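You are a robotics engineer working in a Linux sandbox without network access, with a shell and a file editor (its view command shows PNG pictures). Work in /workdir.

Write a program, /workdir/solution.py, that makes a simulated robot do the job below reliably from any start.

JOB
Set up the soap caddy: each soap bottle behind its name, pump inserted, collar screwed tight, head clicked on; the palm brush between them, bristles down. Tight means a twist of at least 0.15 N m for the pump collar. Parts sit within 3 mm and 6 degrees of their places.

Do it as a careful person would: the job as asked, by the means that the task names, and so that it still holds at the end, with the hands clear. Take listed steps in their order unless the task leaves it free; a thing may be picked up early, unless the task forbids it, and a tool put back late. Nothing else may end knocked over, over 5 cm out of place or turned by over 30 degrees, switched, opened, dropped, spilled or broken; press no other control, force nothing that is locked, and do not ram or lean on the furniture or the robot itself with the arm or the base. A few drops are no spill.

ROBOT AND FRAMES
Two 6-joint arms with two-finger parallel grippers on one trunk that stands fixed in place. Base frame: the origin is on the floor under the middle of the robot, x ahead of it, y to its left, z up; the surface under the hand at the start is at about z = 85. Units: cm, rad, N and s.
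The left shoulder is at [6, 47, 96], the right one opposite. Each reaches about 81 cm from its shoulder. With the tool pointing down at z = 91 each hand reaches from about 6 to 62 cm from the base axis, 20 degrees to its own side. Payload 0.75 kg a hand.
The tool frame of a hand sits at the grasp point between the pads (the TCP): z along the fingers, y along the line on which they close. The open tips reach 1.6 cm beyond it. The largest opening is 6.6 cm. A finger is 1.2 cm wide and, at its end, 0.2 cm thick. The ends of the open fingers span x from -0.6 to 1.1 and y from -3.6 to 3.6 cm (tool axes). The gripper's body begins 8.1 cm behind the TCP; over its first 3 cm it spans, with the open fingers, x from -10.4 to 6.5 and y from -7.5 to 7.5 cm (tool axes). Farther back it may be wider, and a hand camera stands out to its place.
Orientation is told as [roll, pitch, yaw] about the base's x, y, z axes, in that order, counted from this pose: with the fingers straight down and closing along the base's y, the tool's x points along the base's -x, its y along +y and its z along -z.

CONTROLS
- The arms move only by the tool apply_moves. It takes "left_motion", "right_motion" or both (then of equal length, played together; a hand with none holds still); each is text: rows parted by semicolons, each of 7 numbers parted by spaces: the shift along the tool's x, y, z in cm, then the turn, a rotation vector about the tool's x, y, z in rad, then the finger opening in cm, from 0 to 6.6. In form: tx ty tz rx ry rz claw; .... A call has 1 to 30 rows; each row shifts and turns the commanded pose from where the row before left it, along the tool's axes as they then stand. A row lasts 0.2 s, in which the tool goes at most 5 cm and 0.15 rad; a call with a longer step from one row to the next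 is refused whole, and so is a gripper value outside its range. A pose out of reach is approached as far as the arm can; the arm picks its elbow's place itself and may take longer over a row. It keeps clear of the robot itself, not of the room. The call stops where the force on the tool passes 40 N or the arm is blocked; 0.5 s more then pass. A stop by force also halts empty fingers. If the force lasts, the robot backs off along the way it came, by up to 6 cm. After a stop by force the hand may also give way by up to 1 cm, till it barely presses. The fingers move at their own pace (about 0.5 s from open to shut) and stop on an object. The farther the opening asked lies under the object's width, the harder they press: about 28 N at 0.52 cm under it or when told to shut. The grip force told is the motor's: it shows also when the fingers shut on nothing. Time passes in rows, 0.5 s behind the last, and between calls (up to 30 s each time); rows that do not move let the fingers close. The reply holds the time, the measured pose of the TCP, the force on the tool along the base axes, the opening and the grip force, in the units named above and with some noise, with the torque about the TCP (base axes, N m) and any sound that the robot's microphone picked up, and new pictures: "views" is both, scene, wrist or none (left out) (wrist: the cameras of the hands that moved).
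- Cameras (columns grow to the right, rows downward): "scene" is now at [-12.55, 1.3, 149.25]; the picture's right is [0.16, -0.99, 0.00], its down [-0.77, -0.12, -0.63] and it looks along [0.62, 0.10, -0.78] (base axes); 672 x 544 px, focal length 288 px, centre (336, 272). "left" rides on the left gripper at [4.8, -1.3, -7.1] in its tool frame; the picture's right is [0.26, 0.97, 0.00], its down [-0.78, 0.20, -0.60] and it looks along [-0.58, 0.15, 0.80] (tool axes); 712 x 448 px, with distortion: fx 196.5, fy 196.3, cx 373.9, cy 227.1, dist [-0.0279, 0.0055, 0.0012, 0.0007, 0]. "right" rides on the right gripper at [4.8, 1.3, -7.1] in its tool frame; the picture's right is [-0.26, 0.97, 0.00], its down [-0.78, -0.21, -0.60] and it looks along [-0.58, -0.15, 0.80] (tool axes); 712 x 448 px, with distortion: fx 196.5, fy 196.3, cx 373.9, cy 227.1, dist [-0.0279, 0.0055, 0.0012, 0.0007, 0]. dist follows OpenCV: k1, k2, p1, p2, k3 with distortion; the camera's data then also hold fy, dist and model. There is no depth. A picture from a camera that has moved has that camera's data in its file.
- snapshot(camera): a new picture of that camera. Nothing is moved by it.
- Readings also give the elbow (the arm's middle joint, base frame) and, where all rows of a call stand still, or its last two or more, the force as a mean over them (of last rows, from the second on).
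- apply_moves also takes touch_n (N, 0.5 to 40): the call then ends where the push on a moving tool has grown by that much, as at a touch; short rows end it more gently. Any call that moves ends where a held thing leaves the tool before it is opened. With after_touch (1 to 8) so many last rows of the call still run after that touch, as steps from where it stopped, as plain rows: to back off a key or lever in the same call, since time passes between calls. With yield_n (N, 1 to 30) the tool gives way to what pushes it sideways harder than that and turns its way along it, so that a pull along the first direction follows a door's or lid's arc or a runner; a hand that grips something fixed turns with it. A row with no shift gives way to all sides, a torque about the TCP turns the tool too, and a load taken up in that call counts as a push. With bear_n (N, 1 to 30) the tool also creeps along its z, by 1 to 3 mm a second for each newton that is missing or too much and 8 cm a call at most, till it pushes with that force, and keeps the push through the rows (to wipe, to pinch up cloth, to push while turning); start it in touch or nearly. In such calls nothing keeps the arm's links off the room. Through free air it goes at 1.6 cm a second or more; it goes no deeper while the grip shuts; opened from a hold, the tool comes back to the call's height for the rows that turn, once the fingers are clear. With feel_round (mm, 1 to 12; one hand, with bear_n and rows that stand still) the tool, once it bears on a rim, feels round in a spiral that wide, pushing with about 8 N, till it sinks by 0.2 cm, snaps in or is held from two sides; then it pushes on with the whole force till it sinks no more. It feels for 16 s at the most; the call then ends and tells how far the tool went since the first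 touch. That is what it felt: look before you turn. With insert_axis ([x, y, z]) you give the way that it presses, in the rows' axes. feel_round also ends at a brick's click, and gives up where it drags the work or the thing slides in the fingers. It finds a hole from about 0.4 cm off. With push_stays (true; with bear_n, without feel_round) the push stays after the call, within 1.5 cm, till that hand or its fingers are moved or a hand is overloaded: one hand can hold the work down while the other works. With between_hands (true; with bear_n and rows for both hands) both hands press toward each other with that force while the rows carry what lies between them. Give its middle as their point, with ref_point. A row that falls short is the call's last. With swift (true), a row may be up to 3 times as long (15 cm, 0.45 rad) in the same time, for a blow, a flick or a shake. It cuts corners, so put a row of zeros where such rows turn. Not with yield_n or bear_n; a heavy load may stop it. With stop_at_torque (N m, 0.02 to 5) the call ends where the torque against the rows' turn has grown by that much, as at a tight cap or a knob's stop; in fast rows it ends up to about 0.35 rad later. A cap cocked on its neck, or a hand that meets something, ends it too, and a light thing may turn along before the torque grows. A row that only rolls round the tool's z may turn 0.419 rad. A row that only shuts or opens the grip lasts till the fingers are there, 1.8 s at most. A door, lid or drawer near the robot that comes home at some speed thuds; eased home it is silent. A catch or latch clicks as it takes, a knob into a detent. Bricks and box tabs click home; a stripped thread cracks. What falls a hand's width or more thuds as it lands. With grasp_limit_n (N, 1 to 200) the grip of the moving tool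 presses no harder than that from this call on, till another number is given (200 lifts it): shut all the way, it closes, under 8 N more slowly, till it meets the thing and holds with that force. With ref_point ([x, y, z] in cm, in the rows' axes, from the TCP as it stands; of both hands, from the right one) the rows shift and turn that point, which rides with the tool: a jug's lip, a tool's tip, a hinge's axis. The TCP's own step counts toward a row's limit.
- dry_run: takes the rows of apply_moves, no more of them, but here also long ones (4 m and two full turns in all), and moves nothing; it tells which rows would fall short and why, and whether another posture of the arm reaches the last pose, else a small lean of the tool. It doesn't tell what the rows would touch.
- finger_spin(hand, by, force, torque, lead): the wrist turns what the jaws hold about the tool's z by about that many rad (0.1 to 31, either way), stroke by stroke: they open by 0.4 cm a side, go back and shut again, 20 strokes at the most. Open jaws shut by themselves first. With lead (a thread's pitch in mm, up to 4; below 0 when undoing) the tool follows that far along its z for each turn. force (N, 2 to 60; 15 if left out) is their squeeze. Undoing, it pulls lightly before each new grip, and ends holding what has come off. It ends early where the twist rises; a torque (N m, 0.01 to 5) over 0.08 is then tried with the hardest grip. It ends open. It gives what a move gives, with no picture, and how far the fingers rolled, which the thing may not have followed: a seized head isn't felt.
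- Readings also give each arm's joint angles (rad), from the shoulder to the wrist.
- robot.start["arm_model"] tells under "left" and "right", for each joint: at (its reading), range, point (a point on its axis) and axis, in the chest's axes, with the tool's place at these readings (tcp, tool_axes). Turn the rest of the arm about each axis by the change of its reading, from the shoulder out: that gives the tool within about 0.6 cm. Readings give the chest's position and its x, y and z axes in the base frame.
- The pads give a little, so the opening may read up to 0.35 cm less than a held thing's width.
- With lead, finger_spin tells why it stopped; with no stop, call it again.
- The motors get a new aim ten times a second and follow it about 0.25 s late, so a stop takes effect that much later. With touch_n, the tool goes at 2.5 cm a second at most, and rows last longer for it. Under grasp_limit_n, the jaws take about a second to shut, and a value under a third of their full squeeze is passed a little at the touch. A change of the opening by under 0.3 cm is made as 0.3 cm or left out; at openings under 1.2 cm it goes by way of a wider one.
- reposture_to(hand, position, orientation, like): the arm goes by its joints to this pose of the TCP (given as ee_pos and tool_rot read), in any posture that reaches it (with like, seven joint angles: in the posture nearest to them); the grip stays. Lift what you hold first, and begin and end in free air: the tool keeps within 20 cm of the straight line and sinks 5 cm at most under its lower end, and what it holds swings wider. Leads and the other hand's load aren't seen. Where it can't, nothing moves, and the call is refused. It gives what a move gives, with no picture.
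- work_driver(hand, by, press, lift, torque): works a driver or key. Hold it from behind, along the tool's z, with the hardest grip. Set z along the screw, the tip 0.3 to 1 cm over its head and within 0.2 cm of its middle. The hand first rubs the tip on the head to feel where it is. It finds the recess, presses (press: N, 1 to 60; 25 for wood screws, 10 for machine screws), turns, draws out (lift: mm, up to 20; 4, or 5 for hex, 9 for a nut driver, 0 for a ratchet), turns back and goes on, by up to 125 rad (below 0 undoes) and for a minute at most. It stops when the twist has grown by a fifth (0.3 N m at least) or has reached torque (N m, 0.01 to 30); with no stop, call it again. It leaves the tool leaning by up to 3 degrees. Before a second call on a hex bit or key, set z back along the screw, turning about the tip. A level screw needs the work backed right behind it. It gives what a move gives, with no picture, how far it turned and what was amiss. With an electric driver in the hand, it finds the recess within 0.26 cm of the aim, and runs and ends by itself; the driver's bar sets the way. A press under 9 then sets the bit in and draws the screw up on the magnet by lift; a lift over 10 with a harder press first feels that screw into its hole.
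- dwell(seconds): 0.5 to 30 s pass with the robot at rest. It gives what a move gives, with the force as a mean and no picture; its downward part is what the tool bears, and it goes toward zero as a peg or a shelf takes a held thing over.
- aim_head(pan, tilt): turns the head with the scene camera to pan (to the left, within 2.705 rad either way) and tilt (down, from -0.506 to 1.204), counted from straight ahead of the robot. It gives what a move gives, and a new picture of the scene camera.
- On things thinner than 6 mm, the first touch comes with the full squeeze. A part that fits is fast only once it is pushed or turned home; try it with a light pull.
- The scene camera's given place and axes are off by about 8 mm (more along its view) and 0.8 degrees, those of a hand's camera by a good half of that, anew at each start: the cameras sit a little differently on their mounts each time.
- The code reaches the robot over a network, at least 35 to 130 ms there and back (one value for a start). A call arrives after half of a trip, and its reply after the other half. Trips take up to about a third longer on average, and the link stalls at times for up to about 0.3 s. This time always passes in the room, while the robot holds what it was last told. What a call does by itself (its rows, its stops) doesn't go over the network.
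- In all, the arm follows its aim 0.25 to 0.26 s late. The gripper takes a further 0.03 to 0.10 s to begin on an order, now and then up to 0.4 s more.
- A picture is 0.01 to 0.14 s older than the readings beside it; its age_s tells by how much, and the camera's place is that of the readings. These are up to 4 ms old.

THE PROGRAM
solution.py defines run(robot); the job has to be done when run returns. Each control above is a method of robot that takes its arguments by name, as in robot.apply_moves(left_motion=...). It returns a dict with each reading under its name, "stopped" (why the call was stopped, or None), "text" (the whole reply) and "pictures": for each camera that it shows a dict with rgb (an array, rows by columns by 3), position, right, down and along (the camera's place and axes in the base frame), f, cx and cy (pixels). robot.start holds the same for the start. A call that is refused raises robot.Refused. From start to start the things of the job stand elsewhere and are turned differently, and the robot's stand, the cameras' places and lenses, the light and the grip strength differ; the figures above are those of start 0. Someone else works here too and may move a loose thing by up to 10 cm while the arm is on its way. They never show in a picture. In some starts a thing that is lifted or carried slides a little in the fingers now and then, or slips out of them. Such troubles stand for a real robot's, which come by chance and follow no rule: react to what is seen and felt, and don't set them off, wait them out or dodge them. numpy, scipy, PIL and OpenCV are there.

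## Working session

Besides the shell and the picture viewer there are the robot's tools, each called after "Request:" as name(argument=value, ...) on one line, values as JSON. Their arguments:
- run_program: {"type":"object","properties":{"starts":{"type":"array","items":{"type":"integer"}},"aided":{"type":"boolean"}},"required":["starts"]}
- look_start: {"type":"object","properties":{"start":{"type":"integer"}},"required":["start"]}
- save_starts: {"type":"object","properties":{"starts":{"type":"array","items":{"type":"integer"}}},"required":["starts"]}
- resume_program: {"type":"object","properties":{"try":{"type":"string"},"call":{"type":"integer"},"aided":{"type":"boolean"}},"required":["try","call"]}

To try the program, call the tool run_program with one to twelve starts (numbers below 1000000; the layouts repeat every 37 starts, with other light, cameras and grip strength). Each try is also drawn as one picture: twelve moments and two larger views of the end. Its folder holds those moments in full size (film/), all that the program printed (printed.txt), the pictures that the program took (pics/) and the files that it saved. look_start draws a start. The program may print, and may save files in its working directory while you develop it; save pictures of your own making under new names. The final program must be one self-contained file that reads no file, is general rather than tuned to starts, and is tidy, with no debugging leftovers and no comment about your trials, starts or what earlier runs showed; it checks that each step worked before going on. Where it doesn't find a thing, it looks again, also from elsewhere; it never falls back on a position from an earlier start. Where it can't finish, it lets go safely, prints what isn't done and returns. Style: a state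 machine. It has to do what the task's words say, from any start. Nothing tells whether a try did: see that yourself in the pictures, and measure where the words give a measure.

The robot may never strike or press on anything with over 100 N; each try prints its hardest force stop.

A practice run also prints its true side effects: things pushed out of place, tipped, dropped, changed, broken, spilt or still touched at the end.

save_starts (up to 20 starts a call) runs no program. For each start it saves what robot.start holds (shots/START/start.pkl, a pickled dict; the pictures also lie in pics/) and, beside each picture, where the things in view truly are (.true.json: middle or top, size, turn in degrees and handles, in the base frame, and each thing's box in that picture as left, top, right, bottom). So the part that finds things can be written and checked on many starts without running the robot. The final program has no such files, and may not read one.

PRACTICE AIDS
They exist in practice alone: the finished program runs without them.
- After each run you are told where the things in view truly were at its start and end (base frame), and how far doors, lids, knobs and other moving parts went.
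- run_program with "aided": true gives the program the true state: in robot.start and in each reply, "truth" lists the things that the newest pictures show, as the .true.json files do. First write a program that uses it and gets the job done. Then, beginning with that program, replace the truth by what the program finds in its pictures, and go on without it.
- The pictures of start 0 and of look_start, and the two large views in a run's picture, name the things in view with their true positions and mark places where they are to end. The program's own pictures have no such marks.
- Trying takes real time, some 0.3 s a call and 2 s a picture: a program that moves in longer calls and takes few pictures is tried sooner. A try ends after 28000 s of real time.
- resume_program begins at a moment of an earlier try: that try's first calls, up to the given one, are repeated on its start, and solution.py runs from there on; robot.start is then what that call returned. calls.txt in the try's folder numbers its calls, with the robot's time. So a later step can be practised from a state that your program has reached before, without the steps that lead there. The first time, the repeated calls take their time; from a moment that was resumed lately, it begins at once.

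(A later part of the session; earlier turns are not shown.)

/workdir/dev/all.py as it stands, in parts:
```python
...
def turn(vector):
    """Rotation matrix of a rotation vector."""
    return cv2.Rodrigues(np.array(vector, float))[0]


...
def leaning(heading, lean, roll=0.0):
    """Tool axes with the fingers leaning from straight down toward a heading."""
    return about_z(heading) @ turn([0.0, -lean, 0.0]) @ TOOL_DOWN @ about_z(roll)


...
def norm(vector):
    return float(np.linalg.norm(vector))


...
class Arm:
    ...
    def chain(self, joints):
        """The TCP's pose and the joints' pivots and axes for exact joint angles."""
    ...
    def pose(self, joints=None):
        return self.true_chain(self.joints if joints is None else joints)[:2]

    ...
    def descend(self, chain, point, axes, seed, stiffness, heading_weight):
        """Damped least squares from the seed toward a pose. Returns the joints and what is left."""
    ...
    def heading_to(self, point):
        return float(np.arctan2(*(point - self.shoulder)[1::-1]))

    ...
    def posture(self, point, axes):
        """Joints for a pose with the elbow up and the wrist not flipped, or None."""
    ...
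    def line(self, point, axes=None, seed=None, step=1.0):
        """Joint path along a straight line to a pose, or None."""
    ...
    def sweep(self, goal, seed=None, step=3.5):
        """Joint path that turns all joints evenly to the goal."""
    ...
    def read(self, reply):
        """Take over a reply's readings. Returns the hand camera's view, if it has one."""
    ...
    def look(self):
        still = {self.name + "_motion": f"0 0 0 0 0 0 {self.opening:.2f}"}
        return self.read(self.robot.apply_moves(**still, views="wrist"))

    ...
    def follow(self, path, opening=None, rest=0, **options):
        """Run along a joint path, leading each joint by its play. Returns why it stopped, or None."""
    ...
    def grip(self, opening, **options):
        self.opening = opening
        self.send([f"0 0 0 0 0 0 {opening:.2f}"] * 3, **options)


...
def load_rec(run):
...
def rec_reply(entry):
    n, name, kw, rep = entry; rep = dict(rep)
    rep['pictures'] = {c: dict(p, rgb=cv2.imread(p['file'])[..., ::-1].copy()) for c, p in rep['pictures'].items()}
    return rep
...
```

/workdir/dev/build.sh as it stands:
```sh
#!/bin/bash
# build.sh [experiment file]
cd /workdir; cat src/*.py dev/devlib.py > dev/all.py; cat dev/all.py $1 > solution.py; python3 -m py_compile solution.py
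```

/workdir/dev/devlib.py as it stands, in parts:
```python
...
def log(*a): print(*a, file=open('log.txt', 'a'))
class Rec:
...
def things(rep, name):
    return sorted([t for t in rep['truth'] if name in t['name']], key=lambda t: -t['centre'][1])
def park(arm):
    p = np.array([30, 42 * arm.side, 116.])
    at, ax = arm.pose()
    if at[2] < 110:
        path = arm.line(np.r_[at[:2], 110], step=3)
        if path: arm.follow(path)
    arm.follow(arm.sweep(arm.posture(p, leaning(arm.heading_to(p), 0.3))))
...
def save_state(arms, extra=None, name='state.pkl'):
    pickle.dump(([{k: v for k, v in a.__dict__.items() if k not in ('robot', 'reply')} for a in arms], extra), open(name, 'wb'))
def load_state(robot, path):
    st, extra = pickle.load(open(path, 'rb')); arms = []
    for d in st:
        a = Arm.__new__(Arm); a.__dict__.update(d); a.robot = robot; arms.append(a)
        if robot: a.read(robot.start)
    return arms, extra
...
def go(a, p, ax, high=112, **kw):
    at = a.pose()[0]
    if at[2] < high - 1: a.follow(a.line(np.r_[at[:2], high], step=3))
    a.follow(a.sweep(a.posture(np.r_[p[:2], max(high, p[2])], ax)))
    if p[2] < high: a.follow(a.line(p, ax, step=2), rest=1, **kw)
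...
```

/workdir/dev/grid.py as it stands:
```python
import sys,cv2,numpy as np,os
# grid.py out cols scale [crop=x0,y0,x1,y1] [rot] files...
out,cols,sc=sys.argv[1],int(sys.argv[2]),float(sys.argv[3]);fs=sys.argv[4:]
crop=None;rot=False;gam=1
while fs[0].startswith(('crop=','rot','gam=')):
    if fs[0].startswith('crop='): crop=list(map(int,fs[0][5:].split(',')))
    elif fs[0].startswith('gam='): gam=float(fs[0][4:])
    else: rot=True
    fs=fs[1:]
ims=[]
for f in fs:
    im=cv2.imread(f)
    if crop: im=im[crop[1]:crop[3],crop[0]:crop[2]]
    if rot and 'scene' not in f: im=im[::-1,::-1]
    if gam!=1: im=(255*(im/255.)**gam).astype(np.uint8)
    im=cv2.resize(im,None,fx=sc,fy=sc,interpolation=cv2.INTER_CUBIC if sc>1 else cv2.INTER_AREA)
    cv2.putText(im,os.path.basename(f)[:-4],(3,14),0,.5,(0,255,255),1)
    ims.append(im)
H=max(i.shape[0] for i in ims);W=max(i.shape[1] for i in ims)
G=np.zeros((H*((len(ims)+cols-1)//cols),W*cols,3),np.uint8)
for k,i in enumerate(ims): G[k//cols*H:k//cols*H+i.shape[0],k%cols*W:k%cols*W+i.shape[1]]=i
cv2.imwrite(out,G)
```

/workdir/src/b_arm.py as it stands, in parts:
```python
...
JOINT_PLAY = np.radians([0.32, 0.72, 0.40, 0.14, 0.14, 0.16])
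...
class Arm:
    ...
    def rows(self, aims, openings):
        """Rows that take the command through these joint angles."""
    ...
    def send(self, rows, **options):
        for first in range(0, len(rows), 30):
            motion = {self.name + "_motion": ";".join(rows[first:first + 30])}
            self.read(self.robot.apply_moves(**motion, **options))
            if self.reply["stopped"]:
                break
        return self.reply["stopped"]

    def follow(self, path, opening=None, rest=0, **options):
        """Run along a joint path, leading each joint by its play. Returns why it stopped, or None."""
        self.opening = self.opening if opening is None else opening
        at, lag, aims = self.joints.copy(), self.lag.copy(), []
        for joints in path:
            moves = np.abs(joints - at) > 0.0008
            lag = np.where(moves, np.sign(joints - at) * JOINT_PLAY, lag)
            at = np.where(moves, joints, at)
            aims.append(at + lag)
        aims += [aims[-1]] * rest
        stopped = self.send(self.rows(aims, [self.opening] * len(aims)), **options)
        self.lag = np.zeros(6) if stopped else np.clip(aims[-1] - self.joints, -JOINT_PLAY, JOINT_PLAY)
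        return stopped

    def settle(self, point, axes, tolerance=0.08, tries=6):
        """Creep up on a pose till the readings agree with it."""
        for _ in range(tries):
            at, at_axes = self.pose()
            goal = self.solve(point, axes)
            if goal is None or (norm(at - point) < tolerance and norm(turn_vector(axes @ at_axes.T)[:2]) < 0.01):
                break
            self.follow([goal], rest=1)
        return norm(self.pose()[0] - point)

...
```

View /workdir/dev/g.png

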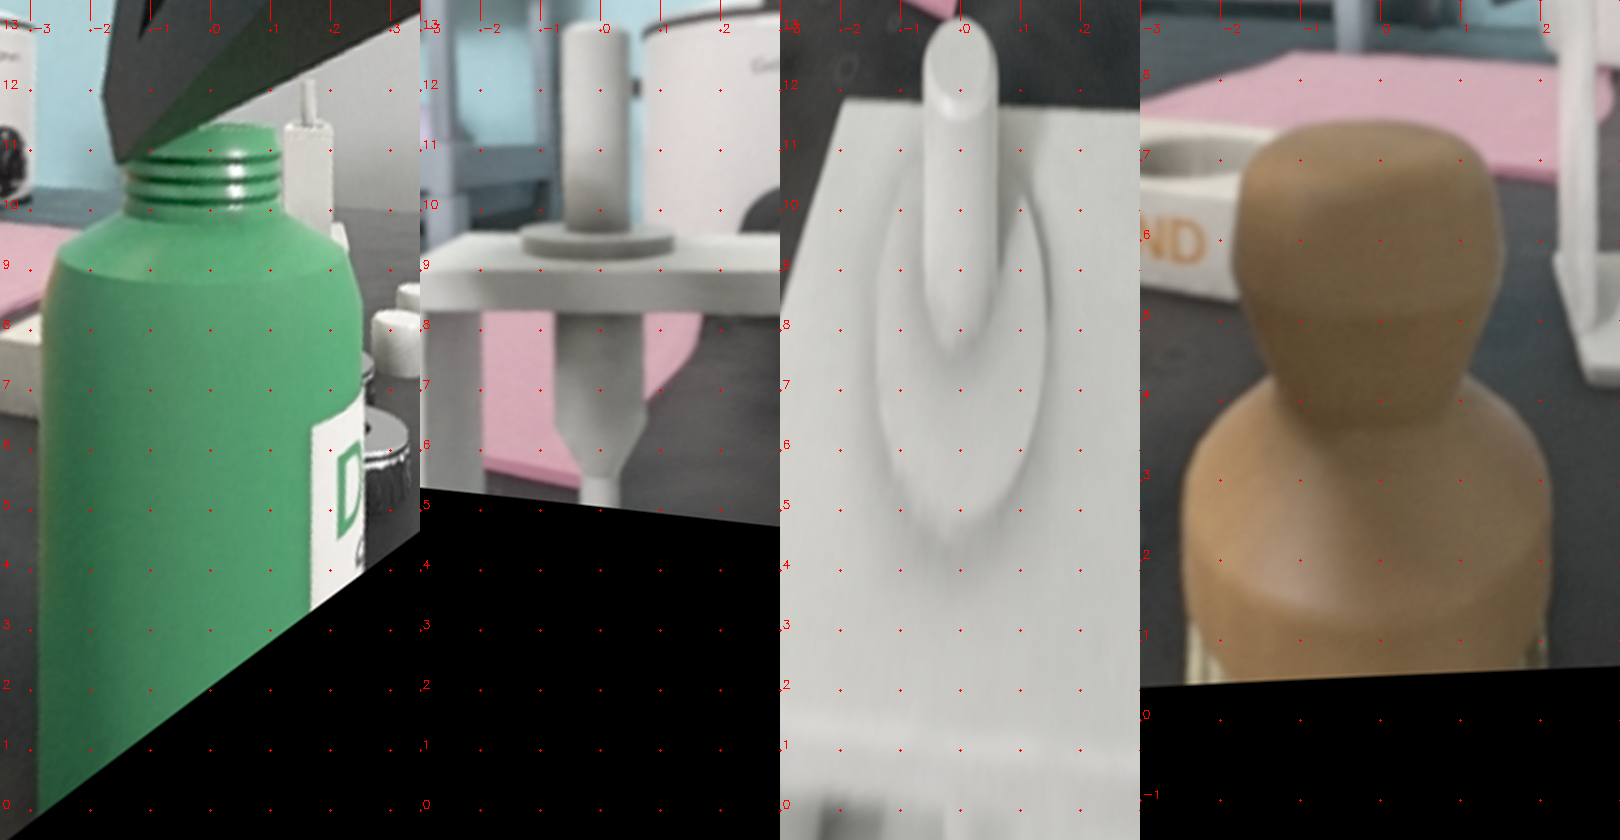

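View /workdir/dev/g2.png

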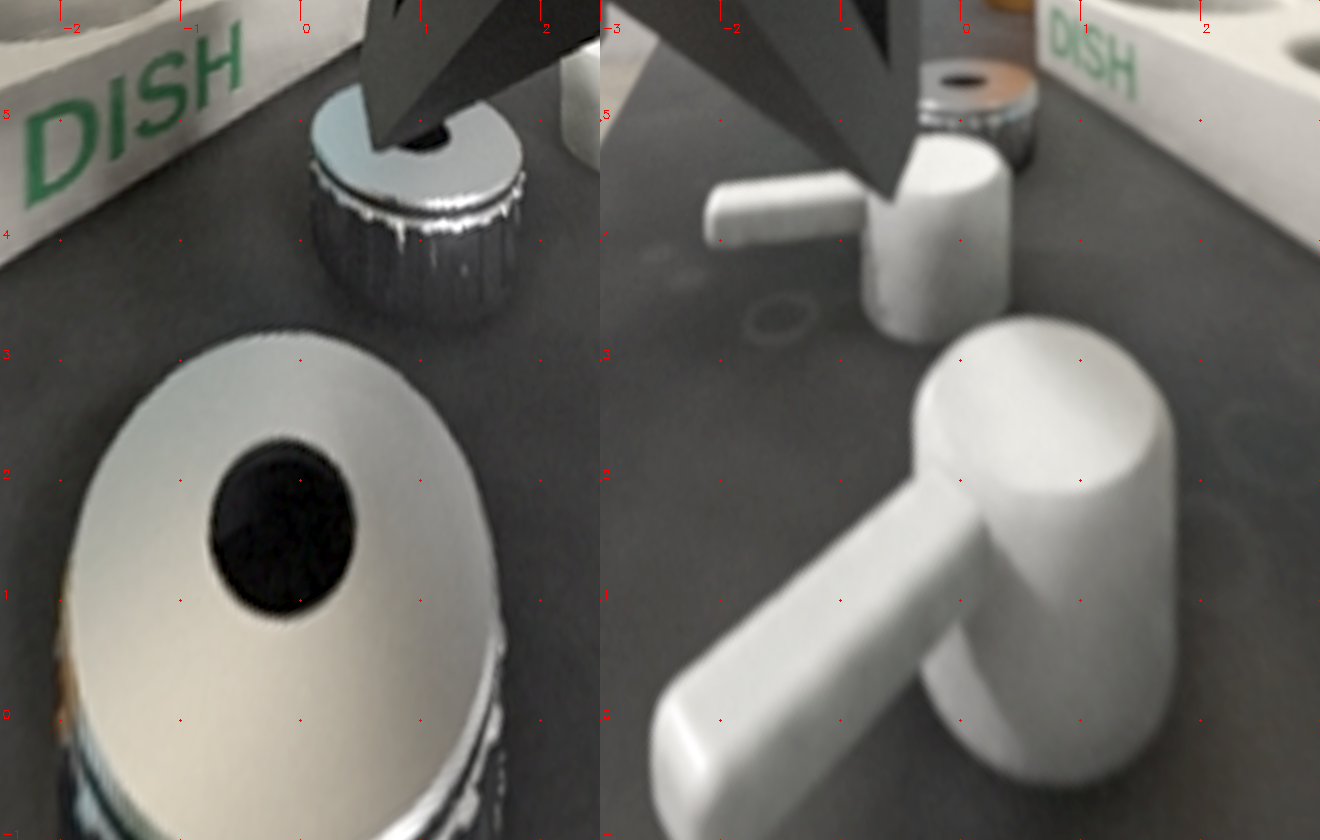

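```bash
cd /workdir && cat >> dev/devlib.py <<'E'
def state(a, tag=''):
    p, ax = a.pose()
    log(f'[{a.robot.n}] {tag:10s}', a.name[0], p.round(2), 'gap', a.gap, 'gf', a.reply[a.name + '_finger_force'], 'F', a.force, 'T', a.reply[a.name + '_ft_torque'], (a.reply['stopped'] or '')[:70], a.reply.get('sound', '') or '')
def truth(robot, *names):
    rep = robot.snapshot(camera='scene')
    for n in names:
        for t in things(rep, n): log('   ', t['name'], t['centre'], 'yaw', t.get('yaw'), 'tilt', t.get('tilt'), t['foot_top_z'], {k: v for k, v in t.items() if k not in ('name', 'centre', 'yaw', 'tilt', 'foot_top_z', 'size', 'box')} or '')
    return rep
def hole(caddy, k): return np.r_[caddy[:2] + 7.5 * k * np.array([np.cos(caddy[2]), np.sin(caddy[2])]), 85.4]
E
cat > dev/e4.py <<'E'
def run(robot):
    robot = Rec(robot)
    (L, R), caddy = load_state(robot, '/workdir/runs/009_start1/state.pkl')
    park(L); park(R); L.grip(6.6); R.grip(6.6)
    rep = robot.snapshot(camera='scene')
    for name, k, lean in (('hand soap', 1, .7), ('dish soap', -1, .5)):
        c = np.array(things(rep, name)[0]['centre']); p = np.r_[c[:2], 93.]
        ax = leaning(L.heading_to(p) - (.6 if k == 1 else 0), lean)
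        go(L, p + [0, 0, 6], ax); L.follow(L.line(p, ax), rest=1); state(L, 'at')
        L.grip(0); state(L, 'shut'); p0 = L.pose()[0]
        L.follow(L.line(p + [0, 0, 8], ax), rest=2); state(L, 'lifted'); L.look(); truth(robot, name)
        h = hole(caddy, k); t = np.r_[h[:2], p0[2] + 3.8]
        ax = leaning(L.heading_to(t), lean)
        go(L, t + [0, 0, 2], ax, high=108); L.follow(L.line(t, ax), rest=2); state(L, 'over'); L.look(); truth(robot, name); log(h)
        L.follow(L.line(t - [0, 0, 4.5], ax, step=.4), touch_n=6); state(L, 'down'); L.look(); truth(robot, name, 'caddy')
        L.grip(6.6); L.follow(L.line(L.pose()[0] + [0, 0, 12], ax, step=2)); truth(robot, name, 'caddy')
    park(L)
    rep = robot.snapshot(camera='scene')
    for j, name, lean in ((0, 'dish soap', 1.1), (1, 'hand soap', .7)):
        c = np.array(things(rep, 'insert')[j]['centre']); p = np.r_[c[:2], 97.2]
        ax = leaning(.2, lean); R.opening = 3.
        go(R, p + [0, 0, 4], ax); R.follow(R.line(p, ax), rest=1); state(R, 'at')
        R.grip(0); state(R, 'shut'); p0 = R.pose()[0]
        R.follow(R.line(p + [0, 0, 13], ax), rest=2); state(R, 'lifted'); R.look(); truth(robot, 'insert')
        b = np.array(things(rep, name)[0]['centre']); t = np.r_[b[:2], p0[2] + 11.8]
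        ax = leaning(R.heading_to(t), lean)
        R.follow(R.sweep(R.posture(t + [0, 0, 1.5], ax))); R.follow(R.line(t, ax), rest=2); state(R, 'over'); R.look(); truth(robot, 'insert', name)
        R.follow(R.line(t - [0, 0, 10.5], ax, step=.4), touch_n=6); state(R, 'down'); R.look(); truth(robot, 'insert', name)
        R.grip(3); R.follow(R.line(R.pose()[0] + [0, 0, 7], ax, step=2)); truth(robot, 'insert', name, 'caddy')
    park(R); save_state([L, R], caddy)
E
dev/build.sh dev/e4.py
```

```text
(no output)
```

Request:
resume_program(try="009_start1", call=116, aided=true)

```text
start 1: the program crashed; ended at 272 s after 64 calls; force stops 0; side effects: none; picture: runs/012_start1/film.png
truly, at the start (base frame, cm): soap caddy middle [43.2, 7.5, 86.5], turned -87.0 degrees; dish soap bottle middle [32.6, 29.3, 90.8], turned -65.0 degrees; pump insert middle [43.7, -14.6, 91.9], turned -74.0 degrees; hand soap bottle middle [42.7, 28.0, 90.8], turned 165.0 degrees; pump insert middle [45.2, -20.0, 91.9], turned -74.0 degrees; palm brush middle [31.7, -11.2, 88.7], turned -87.0 degrees; pump collar middle [34.9, 12.5, 85.9], turned 97.0 degrees; pump head middle [31.8, 7.5, 86.1], turned -93.0 degrees; pump collar middle [32.7, 17.9, 85.9], turned -94.0 degrees; pump head middle [31.8, 1.6, 86.1], turned -60.0 degrees; pump stand middle [44.4, -17.3, 89.7], turned -74.0 degrees; scrubbing brush middle [60.7, 28.1, 89.2], turned -20.0 degrees
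truly, at the end (base frame, cm): soap caddy middle [43.2, 7.5, 86.5], turned -87.0 degrees; dish soap bottle middle [42.7, 15.0, 91.6], turned -73.0 degrees; pump insert middle [42.6, 14.8, 94.9], turned -27.0 degrees; hand soap bottle middle [43.7, 0.0, 91.6], turned 175.0 degrees; pump insert middle [45.1, -20.1, 91.9], turned -73.0 degrees; palm brush middle [31.7, -11.2, 88.7], turned -87.0 degrees; pump collar middle [34.9, 12.5, 85.9], turned 97.0 degrees; pump head middle [31.8, 7.5, 86.1], turned -93.0 degrees; pump collar middle [32.7, 17.9, 85.9], turned -94.0 degrees; pump head middle [31.8, 1.6, 86.1], turned -60.0 degrees; scrubbing brush middle [60.7, 28.1, 89.2], turned -20.0 degrees; dish cloth middle [66.2, 1.8, 85.3], its own corners [[52.5, 14.0, 85.5], [53.8, -10.9, 85.3], [78.8, -10.0, 85.5], [77.7, 15.0, 85.4]], 100% lying open; sink stopper middle [59.0, 40.0, 86.9], turned -90.0 degrees; pump stand middle [44.4, -17.4, 89.7], turned -73.0 degrees
truly, parts that move: rice cooker heat dial turns from 210 (shut) to 0 (open) degrees: 210 at the start, 210 to 210 on the way, 210 at the end
Traceback (most recent call last):
  File "solution.py", line 630, in run
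    go(R, p + [0, 0, 4], ax); R.follow(R.line(p, ax), rest=1); state(R, 'at')
    ~~^^^^^^^^^^^^^^^^^^^^^^
  File "solution.py", line 596, in go
    if at[2] < high - 1: a.follow(a.line(np.r_[at[:2], high], step=3))
                         ~~~~~~~~^^^^^^^^^^^^^^^^^^^^^^^^^^^^^^^^^^^^^
  File "solution.py", line 336, in follow
    for joints in path:
                  ^^^^
TypeError: 'NoneType' object is not iterable
```

```bash
cd /workdir && cut -c1-200 runs/012_start1/log.txt;  python3 dev/grid.py dev/g.png 3 .9 rot gam=.7 $(ls runs/012_start1/pics/*_left.png | tail -3) $(ls runs/012_start1/pics/*_right.png | tail -3)
```

```text
[8] at         l [42.74 27.69 92.63] gap 6.59 gf 0.0 F [0.4 0.  2. ] T [-0.02, 0.03, 0.01]  
[9] shut       l [42.76 27.71 92.62] gap 5.0 gf 32.8 F [-0.51 -0.21  2.43] T [-0.04, 0.08, -0.03]  
[10] lifted     l [ 42.68  28.11 100.45] gap 5.0 gf 33.4 F [ 0.46 -0.24 -2.24] T [-0.05, -0.06, 0.01]  
    hand soap bottle [42.5, 28.3, 98.6] yaw 164.0 tilt 0 [92.8, 104.5] 
[16] over       l [43.65  0.04 95.73] gap 5.0 gf 33.0 F [ 1.16 -2.01  0.19] T [0.05, -0.01, 0.04]  
    hand soap bottle [43.6, 0.2, 93.8] yaw 175.0 tilt 1 [88.0, 99.6] 
[43.593  0.01  85.4  ]
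[19] down       l [43.69 -0.23 93.57] gap 5.0 gf 32.9 F [0.2 0.7 1.5] T [-0.11, -0.02, 0.0] stopped in row 7 (left hand): the force on the tool changed by as much 
    hand soap bottle [43.6, 0.0, 91.6] yaw 175.0 tilt 1 [85.8, 97.5] 
    soap caddy [43.2, 7.5, 86.5] yaw -87.0 tilt 0 [85.0, 88.0] 
    hand soap bottle [43.7, 0.0, 91.6] yaw 175.0 tilt 0 [85.8, 97.4] 
    soap caddy [43.2, 7.5, 86.5] yaw -87.0 tilt 0 [85.0, 88.0] 
[28] at         l [32.54 29.52 92.76] gap 6.59 gf 0.1 F [-0.1 -0.3  0.9] T [0.03, 0.04, -0.03]  
[29] shut       l [32.56 29.49 92.73] gap 5.08 gf 33.4 F [0.19 0.53 4.44] T [0.11, 0.13, -0.06]  
[30] lifted     l [ 32.16  29.36 101.03] gap 5.08 gf 33.0 F [ 0.28  0.03 -1.98] T [-0.04, 0.01, -0.03]  
    dish soap bottle [32.3, 29.1, 99.1] yaw -66.0 tilt 0 [93.3, 104.9] 
[36] over       l [42.84 15.   96.09] gap 5.08 gf 33.6 F [ 0.07 -0.48  1.21] T [0.04, 0.02, -0.03]  
    dish soap bottle [43.0, 14.9, 94.0] yaw -73.0 tilt 0 [88.2, 99.8] 
[42.807 14.99  85.4  ]
[39] down       l [42.7  15.09 95.41] gap 5.08 gf 33.0 F [-1.7  0.   0. ] T [-0.02, -0.04, 0.05] stopped in row 3 (left hand): the force on the tool changed by as much 
    dish soap bottle [42.8, 14.9, 93.4] yaw -73.0 tilt 1 [87.5, 99.2] 
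    soap caddy [43.2, 7.5, 86.5] yaw -87.0 tilt 0 [85.0, 88.0] 
    dish soap bottle [42.7, 15.0, 91.6] yaw -73.0 tilt 0 [85.8, 97.4] 
    soap caddy [43.2, 7.5, 86.5] yaw -87.0 tilt 0 [85.0, 88.0] 
[50] at         r [ 43.66 -14.61  96.7 ] gap 3.0 gf 0.0 F [-0.1  0.9  2.3] T [-0.03, 0.06, 0.0]  
[51] shut       r [ 43.67 -14.65  96.66] gap 0.73 gf 33.0 F [0.4  0.11 1.91] T [0.01, 0.03, -0.01]  
[52] lifted     r [ 43.64 -14.68 109.83] gap 0.73 gf 32.7 F [-0.52 -0.12 -1.84] T [0.01, -0.01, -0.02]  
    pump insert [43.8, -14.8, 105.1] yaw -75.0 tilt 0 [99.1, 111.2] 
    pump insert [45.1, -20.1, 91.9] yaw -73.0 tilt 0 [85.9, 98.0] 
[56] over       r [ 42.68  15.27 106.51] gap 0.73 gf 33.1 F [4.67 7.12 0.9 ] T [-0.05, 0.01, -0.03]  
    pump insert [42.6, 14.9, 101.9] yaw -27.0 tilt 1 [95.9, 108.0] 
    pump insert [45.1, -20.1, 91.9] yaw -73.0 tilt 0 [85.9, 98.0] 
    dish soap bottle [42.7, 15.0, 91.6] yaw -73.0 tilt 0 [85.8, 97.4] 
[59] down       r [42.68 15.04 99.57] gap 0.73 gf 32.8 F [-0.1  1.7  0.4] T [0.0, -0.03, -0.02] stopped in row 22 (right hand): the force on the tool changed by as mu 
    pump insert [42.6, 14.9, 95.0] yaw -27.0 tilt 2 [88.9, 101.1] 
    dish soap bottle [42.7, 15.0, 91.6] yaw -73.0 tilt 0 [85.8, 97.4] 
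    pump insert [42.6, 14.8, 94.9] yaw -27.0 tilt 0 [88.9, 101.0] 
    pump insert [45.1, -20.1, 91.9] yaw -73.0 tilt 0 [85.9, 98.0] 
    dish soap bottle [42.7, 15.0, 91.6] yaw -73.0 tilt 0 [85.8, 97.4] 
    soap caddy [43.2, 7.5, 86.5] yaw -87.0 tilt 0 [85.0, 88.0] 
```

View /workdir/dev/g.png

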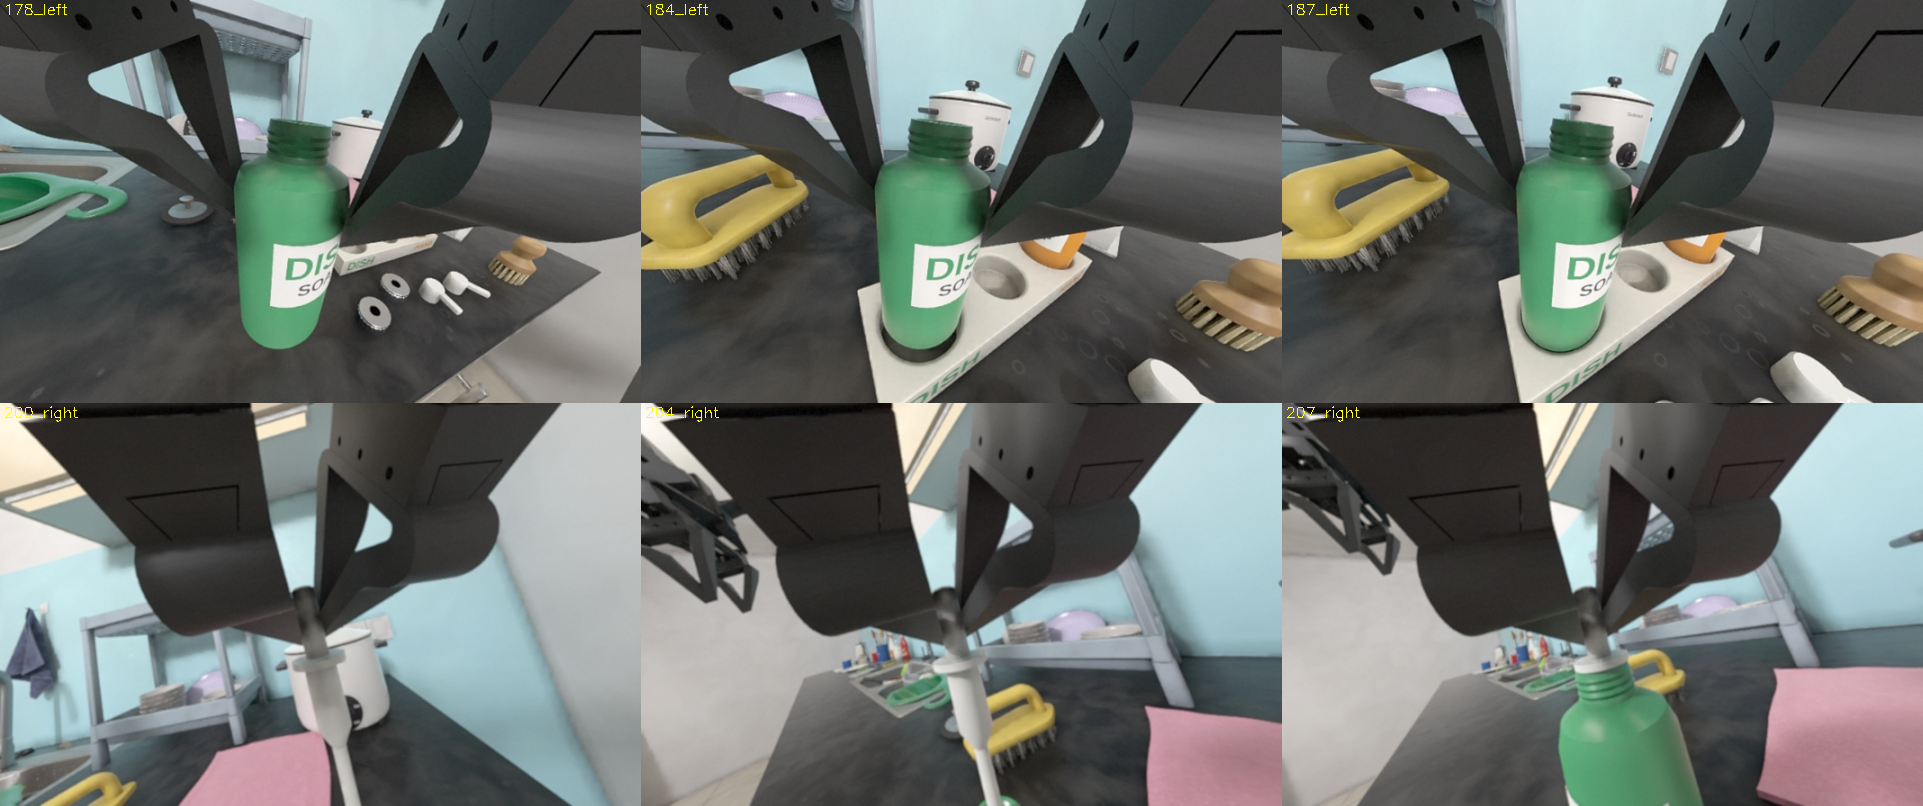

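```bash
cd /workdir/dev && python3 - <<'E'
from all import *
r=load_rec('../runs/012_start1')
for n in (55,56,59):
    print(n,r[n][1],len(r[n][2].get('right_motion','').split(';')), r[n][2].get('right_motion','')[-200:]); print('\n'.join(l for l in r[n][3]['text'].split('\n') if 'left_' not in l and 'truth' not in l)[:900]); print()
print([k for k in r[59][3]])
(L,R),caddy=load_state(None,'../runs/009_start1/state.pkl')
print(R.limits)
E
```

```text
55 apply_moves 10 565 -0.04907 0.00000;-0.98192 2.51087 1.21617 -0.08377 -0.02674 -0.05195 0.00000;-0.98593 2.37010 1.19091 -0.08302 -0.03779 -0.05484 0.00000;-0.97418 2.22726 1.13356 -0.08074 -0.04859 -0.05769 0.00000
clock: 260.8
right_ee_pos: [43.38, 15.61, 108.67]
right_tool_rot: [-0.148, -1.037, 1.197]
right_wrist_force: [-1.1, -0.2, 0.6]
right_ft_torque: [-0.06, 0.0, -0.01]
right_finger_gap: 0.73
right_finger_force: 32.5
right_joint angles: [1.035, 0.86, 0.0, 0.45, -0.01, 0.787, -0.077]
right_elbow: [19.6, -24.1, 111.01]
right joints allow a turn about the tool's z of: [3.142, -2.967]
chest position: [0.0, -0.0, 96.01]
chest axes: [[1.0, 0.0, 0.0], [0.0, 1.0, 0.0], [0.0, 0.0, 1.0]]
head pan, tilt: [-0.075, 0.99]

56 apply_moves 4 286 -0.00499 -0.00126 0.00000;0.62804 0.11369 0.03598 -0.00258 -0.00515 -0.00085 0.00000;0.00000 0.00000 0.00000 0.00000 0.00000 0.00000 0.00000;0.00000 0.00000 0.00000 0.00000 0.00000 0.00000 0.00000
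clock: 262.2
right_ee_pos: [42.96, 15.42, 105.59]
right_tool_rot: [-0.141, -1.025, 1.206]
right_wrist_force: [5.1, 6.9, 1.8]
right_mean force: [4.67, 7.12, 0.9]
right_ft_torque: [-0.05, 0.01, -0.03]
right_finger_gap: 0.73
right_finger_force: 33.1
right_joint angles: [1.035, 0.796, 0.0, 0.67, 0.007, 0.646, -0.094]
right_elbow: [19.1, -25.0, 112.7]
right joints allow a turn about the tool's z of: [3.142, -2.967]
chest position: [0.0, -0.0, 96.01]
chest axes: [[1.0, 0.0, 0.0], [0.0, 1.0, 0.0], [0.0, 0.0, 1.0]]
head pan, tilt: [-0.075, 0.99]

59 apply_moves 22 8 -0.00107 0.00002 0.00000;0.34343 0.03290 0.17971 -0.00008 -0.00107 0.00002 0.00000;0.34357 0.03287 0.17937 -0.00008 -0.00107 0.00003 0.00000;0.34371 0.03285 0.17903 -0.00008 -0.00107 0.00004 0.00000
clock: 268.9
right_ee_pos: [42.76, 15.28, 98.64]
right_tool_rot: [-0.157, -1.068, 1.222]
right_wrist_force: [-0.1, 1.7, 0.4]
right_ft_torque: [0.0, -0.03, -0.02]
right_finger_gap: 0.73
right_finger_force: 32.8
right_joint angles: [1.035, 0.771, 0.0, 0.972, 0.023, 0.321, -0.112]
right_elbow: [18.91, -25.29, 113.31]
right joints allow a turn about the tool's z of: [3.142, -2.967]
chest position: [0.0, -0.0, 96.01]
chest axes: [[1.0, 0.0, 0.0], [0.0, 1.0, 0.0], [0.0, 0.0, 1.0]]
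head pan, tilt: [-0.075, 0.99]
stopped in row 22 (right hand): the force on the tool changed by as much as was asked; the commanded pose now lies on the row's line, as far along as the tool got

['stopped', 'text', 'clock', 'left_ee_pos', 'left_tool_rot', 'left_wrist_force', 'left_ft_torque', 'left_finger_gap', 'left_finger_force', 'left_joint angles', 'left_elbow', 'right_ee_pos', 'right_tool_rot', 'right_wrist_force', 'right_ft_torque', 'right_finger_gap', 'right_finger_force', 'right_joint angles', 'right_elbow', "right joints allow a turn about the tool's z of", 'chest position', 'chest axes', 'head pan, tilt', 'stopped in row 22 (right hand)', 'truth', 'pictures']
[[-3.054  3.054]
 [-1.815  1.222]
 [ 0.035  3.107]
 [-3.054  3.054]
 [-1.833  2.199]
 [-3.054  3.054]]
```

```bash
cd /workdir/dev && cat > t14.py <<'E'
from all import *
import sys
(L,R),caddy=load_state(None,'../runs/009_start1/state.pkl')
r0=load_rec('../runs/009_start1')[:117]; r=r0+load_rec('../runs/012_start1')[1:]
for a in (L,R):
    a.read(rec_reply(r[0])); p,ax=a.chain(a.joints)[:2]
    for i,e in enumerate(r[1:],1):
        m=e[2].get(a.name+'_motion')
        if not m: continue
        q0=a.joints.copy()
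        for row in m.split(';'):
            v=np.array(row.split(),float); p=p+ax@v[:3]; ax=ax@turn(v[3:6])
        rep=dict(e[3]); rep['pictures']={}; a.read(rep)
        if rep['stopped']: p,ax=a.chain(a.joints)[:2]; print('stop'); continue
        qc=a.descend(a.chain,p,ax,a.joints,0.05,20)[0]
        if i>116 and (a is R or i<140) and np.abs(a.joints-q0).max()>.003: print(a.name[0],i-116,'dq',np.degrees(a.joints-q0).round(1),'lag',np.degrees(qc-a.joints).round(2),'q',a.joints[1:3].round(2),(p-a.chain(a.joints)[0]).round(2))
E
python3 t14.py
```

```text
l 1 dq [ 0.1  1.5 -0.3 -0.6  0.1 -0.1] lag [ 1.45  0.62 -0.35 -1.36  0.26  0.76] q [-0.5   1.73] [ 0.14 -0.19 -0.1 ]
l 6 dq [  2.2  21.2  -2.8  30.8 -27.  -53.7] lag [ 1.02  0.19 -1.01 -0.66 -0.29  0.32] q [-0.13  1.68] [ 0.1  -0.56  0.46]
l 7 dq [  0.9   3.9  20.9  10.9 -21.3 -17.8] lag [ 0.07  0.59 -0.35 -1.01  0.02  0.29] q [-0.06  2.04] [ 0.14  0.1  -0.36]
l 8 dq [ -0.4   5.9   5.9   9.8  -7.8 -13.2] lag [-0.35  0.41  0.1  -1.06 -0.53  0.37] q [0.04 2.15] [ 0.13  0.48 -0.49]
l 10 dq [ -0.6  -7.4  -8.2 -12.3  11.5  15.9] lag [ 0.21 -0.66 -0.98 -1.46 -0.29  1.26] q [-0.09  2.01] [0.36 0.1  0.89]
l 13 dq [ -0.2  -2.9 -11.6  -6.3  12.   10.4] lag [ 0.57 -0.69 -0.75 -1.07 -0.33  1.11] q [-0.14  1.8 ] [ 0.04 -0.11  0.85]
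l 14 dq [ 38.   32.2 -41.8 -33.9  -5.1  58.7] lag [ 0.05  0.5  -0.7  -0.49 -0.74  0.53] q [0.43 1.07] [ 0.36 -0.3   0.15]
l 15 dq [ -0.3   2.2  15.1  -0.1 -18.4   0.7] lag [-0.32 -0.02  0.68 -0.11 -0.8   0.19] q [0.46 1.33] [ 0.25  0.28 -0.3 ]
l 16 dq [ 0.  -0.   4.1  0.6 -3.9 -0.4] lag [ 0.25 -0.57  0.42 -0.27 -0.44  0.07] q [0.46 1.41] [-0.2  -0.08  0.39]
stop
l 22 dq [-0.   0.  -0.1  0.1  0.2 -0.1] lag [ 0.03  0.    0.05 -0.05 -0.17  0.15] q [0.49 1.44] [ 0.   -0.03  0.  ]
l 23 dq [  0.1  -4.5 -15.1   0.6  19.6  -0.4] lag [-0.06 -0.8  -1.15  0.05  0.68 -0.06] q [0.42 1.17] [0.03 0.04 1.56]
stop
r 2 dq [ 1.1  1.1 -1.1 -0.4  0.6  0.2] lag [ 2.05  0.99 -1.88 -1.46  0.7   1.37] q [-0.47  1.71] [0.34 0.48 0.61]
r 4 dq [ 0.1  0.1 -0.3 -0.1  0.2 -0.1] lag [ 1.99  0.86 -1.61 -1.34  0.46  1.43] q [-0.47  1.7 ] [0.33 0.49 0.53]
r 48 dq [ 43.1  27.8   0.3 -59.9 -48.8  73.7] lag [ 0.6   1.24 -0.49 -1.12  0.19  0.7 ] q [0.02 1.71] [ 0.06  0.67 -0.47]
r 49 dq [ -0.3   7.2  13.4 -23.9  -7.   31.1] lag [ 0.12  0.61 -0.32 -0.17  0.24 -0.11] q [0.14 1.94] [ 0.08  0.17 -0.25]
r 50 dq [  0.2   4.    3.8 -10.   -0.4  12.5] lag [ 0.43  0.75 -0.62  0.36  0.24 -0.59] q [0.21 2.01] [-0.06  0.43 -0.28]
r 51 dq [ 0.1  0.1  0.  -0.1  0.3  0.3] lag [ 0.37  0.66 -0.66  0.49 -0.06 -0.87] q [0.22 2.01] [-0.06  0.47 -0.24]
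r 52 dq [ -0.1 -10.7 -13.5  29.9   4.6 -37.9] lag [-0.08 -0.03 -2.03  0.73  0.82 -1.2 ] q [0.03 1.77] [0.3  0.11 1.32]
r 55 dq [  5.1  47.8 -76.1  64.7   1.7 -79.8] lag [ 0.36  0.45 -1.11  0.17  0.23 -0.38] q [0.86 0.44] [-0.38  0.34  0.25]
r 56 dq [-0.  -4.  13.   1.2 -8.3 -1.2] lag [ 0.36 -0.77 -1.77 -0.49  0.83  0.37] q [0.79 0.67] [-0.35  0.1   2.19]
stop
r 62 dq [-0.  -0.1  0.2 -0.   0.2 -0.2] lag [ 0.02  0.06 -0.17  0.02 -0.16  0.2 ] q [0.77 0.97] [0.01 0.08 0.11]
r 63 dq [ -0.1  -1.1 -11.9  -1.   14.3   1.5] lag [-0.26  1.17 -1.33 -0.2   0.03  0.24] q [0.75 0.77] [ 0.51  0.14 -0.39]
```

```bash
cd /workdir && python3 - <<'E'
s=open('src/b_arm.py').read()
i=s.index("        at, lag, aims = self.joints.copy()"); j=s.index("    def settle")
s=s[:i]+'''        at, lag, run, aims = self.joints.copy(), self.lag.copy(), np.zeros(6), []
        for joints in path:
            step = np.where(np.abs(joints - at) > 0.0008, joints - at, 0.0)
            lag = np.where(step != 0, np.sign(step) * JOINT_PLAY, lag)
            at, run = at + step, np.where(step * run < 0, 0.0, run) + step
            aims.append(at + lag)
        aims += [aims[-1]] * rest
        stopped = self.send(self.rows(aims, [self.opening] * len(aims)), **options)
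        slack = np.clip(aims[-1] - self.joints, -JOINT_PLAY, JOINT_PLAY)
        self.lag = np.zeros(6) if stopped else np.where(np.abs(run) > 0.03, lag, slack)
        return stopped

'''+s[j:]
open('src/b_arm.py','w').write(s)
s=open('dev/devlib.py').read()
s=s.replace("    if at[2] < high - 1: a.follow(a.line(np.r_[at[:2], high], step=3))\n","""    for h in np.arange(high, at[2] + 1, -2):
        path = a.line(np.r_[at[:2], h], step=3)
        if path: a.follow(path); break
""")
open('dev/devlib.py','w').write(s)
E
cat > dev/e5.py <<'E'
def run(robot):
    robot = Rec(robot)
    (L, R), caddy = load_state(robot, '/workdir/runs/009_start1/state.pkl')
    R.opening = 3.; park(R)
    rep = robot.snapshot(camera='scene')
    c = np.array(things(rep, 'collar')[0]['centre']); p = np.r_[c[:2], 87.1]
    ax = leaning(-1.1, 0); L.opening = 5.
    go(L, p + [0, 0, 4], ax); L.follow(L.line(p, ax), rest=1); L.settle(p, ax, .15, 3); state(L, 'at')
    L.grip(0); state(L, 'shut'); p0 = L.pose()[0]
    L.follow(L.line(np.r_[p[:2], 105], ax, step=2), rest=1); state(L, 'lifted'); L.look(); rep = truth(robot, 'collar')
    b = np.array(things(rep, 'insert')[0]['centre']); t = np.r_[b[:2], p0[2] + 16.6]
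    ax = leaning(-0.7, 0, -1.5)
    L.follow(L.sweep(L.posture(t + [0, 0, 1.5], ax))); L.follow(L.line(t, ax), rest=1); L.settle(t, ax, .12, 4); state(L, 'over'); L.look(); truth(robot, 'collar', 'dish soap')
    for k in range(7):
        L.follow(L.line(np.r_[t[:2], L.pose()[0][2] - 1.0], ax, step=.3), rest=2); state(L, 'down')
    L.look(); truth(robot, 'collar', 'dish soap', 'insert')
    for k in range(8):
        L.send(['0 0 0 0 0 0.2 0'] * 2 + ['0 0 0 0 0 0 0'] * 2); state(L, 'turn'); log(L.joints[5].round(2)); truth(robot, 'collar', 'dish soap')
E
dev/build.sh dev/e5.py
```

```text
(no output)
```

Request:
resume_program(try="012_start1", call=180, aided=true)

```text
start 1: the program ran to its end; ended at 322 s after 41 calls; force stops 0; side effects: sc collar1 is still touched; picture: runs/013_start1/film.png
truly, at the start (base frame, cm): soap caddy middle [43.2, 7.5, 86.5], turned -87.0 degrees; dish soap bottle middle [32.6, 29.3, 90.8], turned -65.0 degrees; pump insert middle [43.7, -14.6, 91.9], turned -74.0 degrees; hand soap bottle middle [42.7, 28.0, 90.8], turned 165.0 degrees; pump insert middle [45.2, -20.0, 91.9], turned -74.0 degrees; palm brush middle [31.7, -11.2, 88.7], turned -87.0 degrees; pump collar middle [34.9, 12.5, 85.9], turned 97.0 degrees; pump head middle [31.8, 7.5, 86.1], turned -93.0 degrees; pump collar middle [32.7, 17.9, 85.9], turned -94.0 degrees; pump head middle [31.8, 1.6, 86.1], turned -60.0 degrees; pump stand middle [44.4, -17.3, 89.7], turned -74.0 degrees; scrubbing brush middle [60.7, 28.1, 89.2], turned -20.0 degrees
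truly, at the end (base frame, cm): soap caddy middle [43.1, 7.5, 86.5], turned -86.0 degrees; dish soap bottle middle [42.7, 14.9, 91.6], turned -75.0 degrees; pump insert middle [42.7, 14.8, 95.0], turned -27.0 degrees; hand soap bottle middle [43.7, 0.1, 91.6], turned 175.0 degrees; pump insert middle [45.1, -20.1, 91.9], turned -73.0 degrees; palm brush middle [31.7, -11.2, 88.7], turned -87.0 degrees; pump collar middle [34.9, 12.5, 85.9], turned 97.0 degrees; pump head middle [31.8, 7.5, 86.1], turned -93.0 degrees; pump collar middle [42.7, 14.8, 97.5], turned -167.0 degrees; pump head middle [31.8, 1.6, 86.1], turned -60.0 degrees; scrubbing brush middle [60.7, 28.1, 89.2], turned -20.0 degrees; dish cloth middle [66.2, 1.8, 85.3], its own corners [[52.5, 14.0, 85.5], [53.8, -10.9, 85.3], [78.8, -10.0, 85.5], [77.7, 15.0, 85.4]], 100% lying open; sink stopper middle [59.0, 40.0, 86.9], turned -90.0 degrees; pump stand middle [44.4, -17.4, 89.7], turned -73.0 degrees; rice cooker heat dial middle [73.3, -16.0, 90.2], turned to 210.0 degrees (shut 210.0, open 0.0)
truly, parts that move: rice cooker heat dial turns from 210 (shut) to 0 (open) degrees: 210 at the start, 210 to 210 on the way, 210 at the end; left store cupboard door turns from 0 (shut) to 108 (open) degrees: 0 at the start, 0 to 0 on the way, 0 at the end
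```

```bash
cd /workdir && tail -3 runs/012_start1/calls.txt; cut -c1-200 runs/013_start1/log.txt | grep -v '34.9, 12.5'
```

```text
178 271.0 s apply_moves
179 272.4 s apply_moves
180 272.4 s snapshot
[7] at         l [32.65 17.86 87.05] gap 4.97 gf 0.0 F [-1.9  1.7  0.5] T [-0.03, 0.0, -0.08]  
[8] shut       l [32.71 17.81 87.14] gap 3.32 gf 33.2 F [-1.62  2.24 -0.17] T [-0.01, -0.04, -0.02]  
[9] lifted     l [ 32.67  17.88 104.99] gap 3.32 gf 32.8 F [ 0.4 -0.9 -1.6] T [0.02, -0.02, 0.06]  
    pump collar [32.8, 17.8, 104.0] yaw -93.0 tilt 1 [103.1, 104.9] 
[14] over       l [ 42.63  14.8  103.71] gap 3.32 gf 32.4 F [ 4.8 -3.6  0.4] T [-0.04, 0.02, -0.01]  
    pump collar [42.7, 14.8, 102.5] yaw 16.0 tilt 1 [101.6, 103.4] 
    dish soap bottle [42.7, 15.0, 91.6] yaw -73.0 tilt 0 [85.8, 97.4] 
[17] down       l [ 42.59  14.83 102.85] gap 3.32 gf 32.9 F [ 3.49 -3.26  1.44] T [0.01, 0.04, 0.02]  
[18] down       l [ 42.63  14.81 101.78] gap 3.32 gf 33.0 F [ 0.99 -0.28  0.84] T [0.05, -0.04, 0.06]  
[19] down       l [ 42.79  14.65 101.44] gap 3.32 gf 33.5 F [ 1.08 -0.49 11.68] T [0.11, 0.08, 0.04]  
[20] down       l [42.46 14.91 99.71] gap 3.32 gf 33.0 F [ 0.59 -0.55  1.03] T [0.0, 0.0, -0.04]  
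[21] down       l [42.43 14.85 98.95] gap 3.32 gf 32.9 F [ 2.77 -1.85  4.73] T [0.15, 0.07, -0.04]  
[22] down       l [42.6  14.88 98.85] gap 3.32 gf 33.5 F [-1.2   2.14 14.86] T [0.2, 0.35, -0.06]  
[23] down       l [42.66 14.9  98.81] gap 3.32 gf 33.0 F [-3.72  4.47 21.31] T [0.24, 0.33, -0.01]  
    pump collar [42.7, 14.8, 97.7] yaw 16.0 tilt 0 [96.8, 98.6] 
    dish soap bottle [42.6, 14.9, 91.6] yaw -73.0 tilt 0 [85.8, 97.4] 
    pump insert [42.7, 14.9, 94.9] yaw -25.0 tilt 0 [88.9, 101.0] 
    pump insert [45.1, -20.1, 91.9] yaw -73.0 tilt 0 [85.9, 98.0] 
[26] turn       l [42.69 14.88 98.79] gap 3.32 gf 32.9 F [-4.71  5.4  20.29] T [0.18, 0.18, 0.04]  
1.13
    pump collar [42.7, 14.8, 97.7] yaw -7.0 tilt 0 [96.7, 98.6] 
    dish soap bottle [42.7, 14.9, 91.6] yaw -73.0 tilt 1 [85.8, 97.4] 
[28] turn       l [42.75 14.84 98.8 ] gap 3.32 gf 33.5 F [-2.84  4.08 21.27] T [0.18, 0.11, 0.07]  
0.73
    pump collar [42.7, 14.8, 97.7] yaw -30.0 tilt 1 [96.7, 98.6] 
    dish soap bottle [42.7, 14.9, 91.6] yaw -73.0 tilt 1 [85.8, 97.4] 
[30] turn       l [42.75 14.8  98.78] gap 3.32 gf 33.0 F [-2.43  3.33 21.44] T [0.13, 0.13, 0.05]  
0.33
    pump collar [42.7, 14.8, 97.6] yaw -53.0 tilt 1 [96.7, 98.6] 
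    dish soap bottle [42.7, 14.9, 91.6] yaw -73.0 tilt 1 [85.8, 97.5] 
[32] turn       l [42.76 14.79 98.74] gap 3.32 gf 33.5 F [-3.89  4.63 20.66] T [0.12, 0.12, 0.06]  
-0.07
    pump collar [42.8, 14.7, 97.6] yaw -76.0 tilt 1 [96.7, 98.6] 
    dish soap bottle [42.7, 14.9, 91.6] yaw -74.0 tilt 1 [85.8, 97.5] 
[34] turn       l [42.76 14.77 98.7 ] gap 3.32 gf 33.1 F [-4.96  4.51 20.64] T [0.02, 0.22, 0.04]  
-0.47
    pump collar [42.8, 14.7, 97.6] yaw -98.0 tilt 1 [96.7, 98.6] 
    dish soap bottle [42.7, 14.8, 91.6] yaw -74.0 tilt 1 [85.8, 97.5] 
[36] turn       l [42.75 14.69 98.67] gap 3.32 gf 33.5 F [-3.58  4.03 20.1 ] T [-0.04, 0.25, 0.08]  
-0.87
    pump collar [42.7, 14.7, 97.6] yaw -121.0 tilt 2 [96.6, 98.6] 
    dish soap bottle [42.7, 14.8, 91.6] yaw -74.0 tilt 1 [85.8, 97.5] 
[38] turn       l [42.73 14.73 98.63] gap 3.32 gf 32.7 F [-3.66  4.39 19.54] T [0.01, 0.19, 0.07]  
-1.26
    pump collar [42.7, 14.7, 97.6] yaw -144.0 tilt 1 [96.6, 98.5] 
    dish soap bottle [42.7, 14.8, 91.6] yaw -74.0 tilt 1 [85.8, 97.5] 
[40] turn       l [42.71 14.84 98.58] gap 3.32 gf 32.6 F [-1.98  3.38 20.28] T [0.11, 0.23, 0.06]  
-1.67
    pump collar [42.7, 14.8, 97.5] yaw -167.0 tilt 1 [96.6, 98.5] 
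    dish soap bottle [42.7, 14.9, 91.6] yaw -75.0 tilt 1 [85.8, 97.4] 
```

```bash
cd /workdir && cat >> dev/devlib.py <<'E'
def brief(robot, near, *names):
    rep = robot.snapshot(camera='scene'); out = ''
    for n in names:
        ts = things(rep, n)
        if not ts: out += f' | {n} unseen'; continue
        t = min(ts, key=lambda t: norm(np.array(t['centre'][:2]) - near[:2])); out += f" | {n} {t['centre']} y{t.get('yaw'):.0f} t{t.get('tilt')} {t['foot_top_z']}"
    log('     ', out); return rep
E
cat > dev/e6.py <<'E'
def run(robot):
    robot = Rec(robot)
    (L, R), caddy = load_state(robot, '/workdir/runs/009_start1/state.pkl')
    t = np.array([42.7, 14.9, 98.6])
    def turns(n, d=.2):
        for k in range(n):
            L.send([f'0 0 0 0 0 {d} 0'] * 2 + ['0 0 0 0 0 0 0'] * 2); state(L, 'turn'); brief(robot, t, 'collar', 'dish soap')
    L.send(['0 0 -1.0 0 0 0 0'] * 2); state(L, 'ease')
    L.send(['0 0 0 0 0 0 4.4'] * 2 + ['0 0 0 0 0 -.4 4.4'] * 11); state(L, 'back'); brief(robot, t, 'collar', 'dish soap')
    L.grip(0); state(L, 'shut')
    L.send(['0 0 0.02 0 0 0.3 0'] * 10); state(L, 'turn'); brief(robot, t, 'collar', 'dish soap')
    turns(5)
    L.send(['0 0 0 0 0 0 4.4'] * 2 + ['0 0 0 0 0 -.4 4.4'] * 12); state(L, 'back'); brief(robot, t, 'collar', 'dish soap')
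    L.grip(0); state(L, 'shut')
    turns(8)
E
dev/build.sh dev/e6.py
```

```text
(no output)
```

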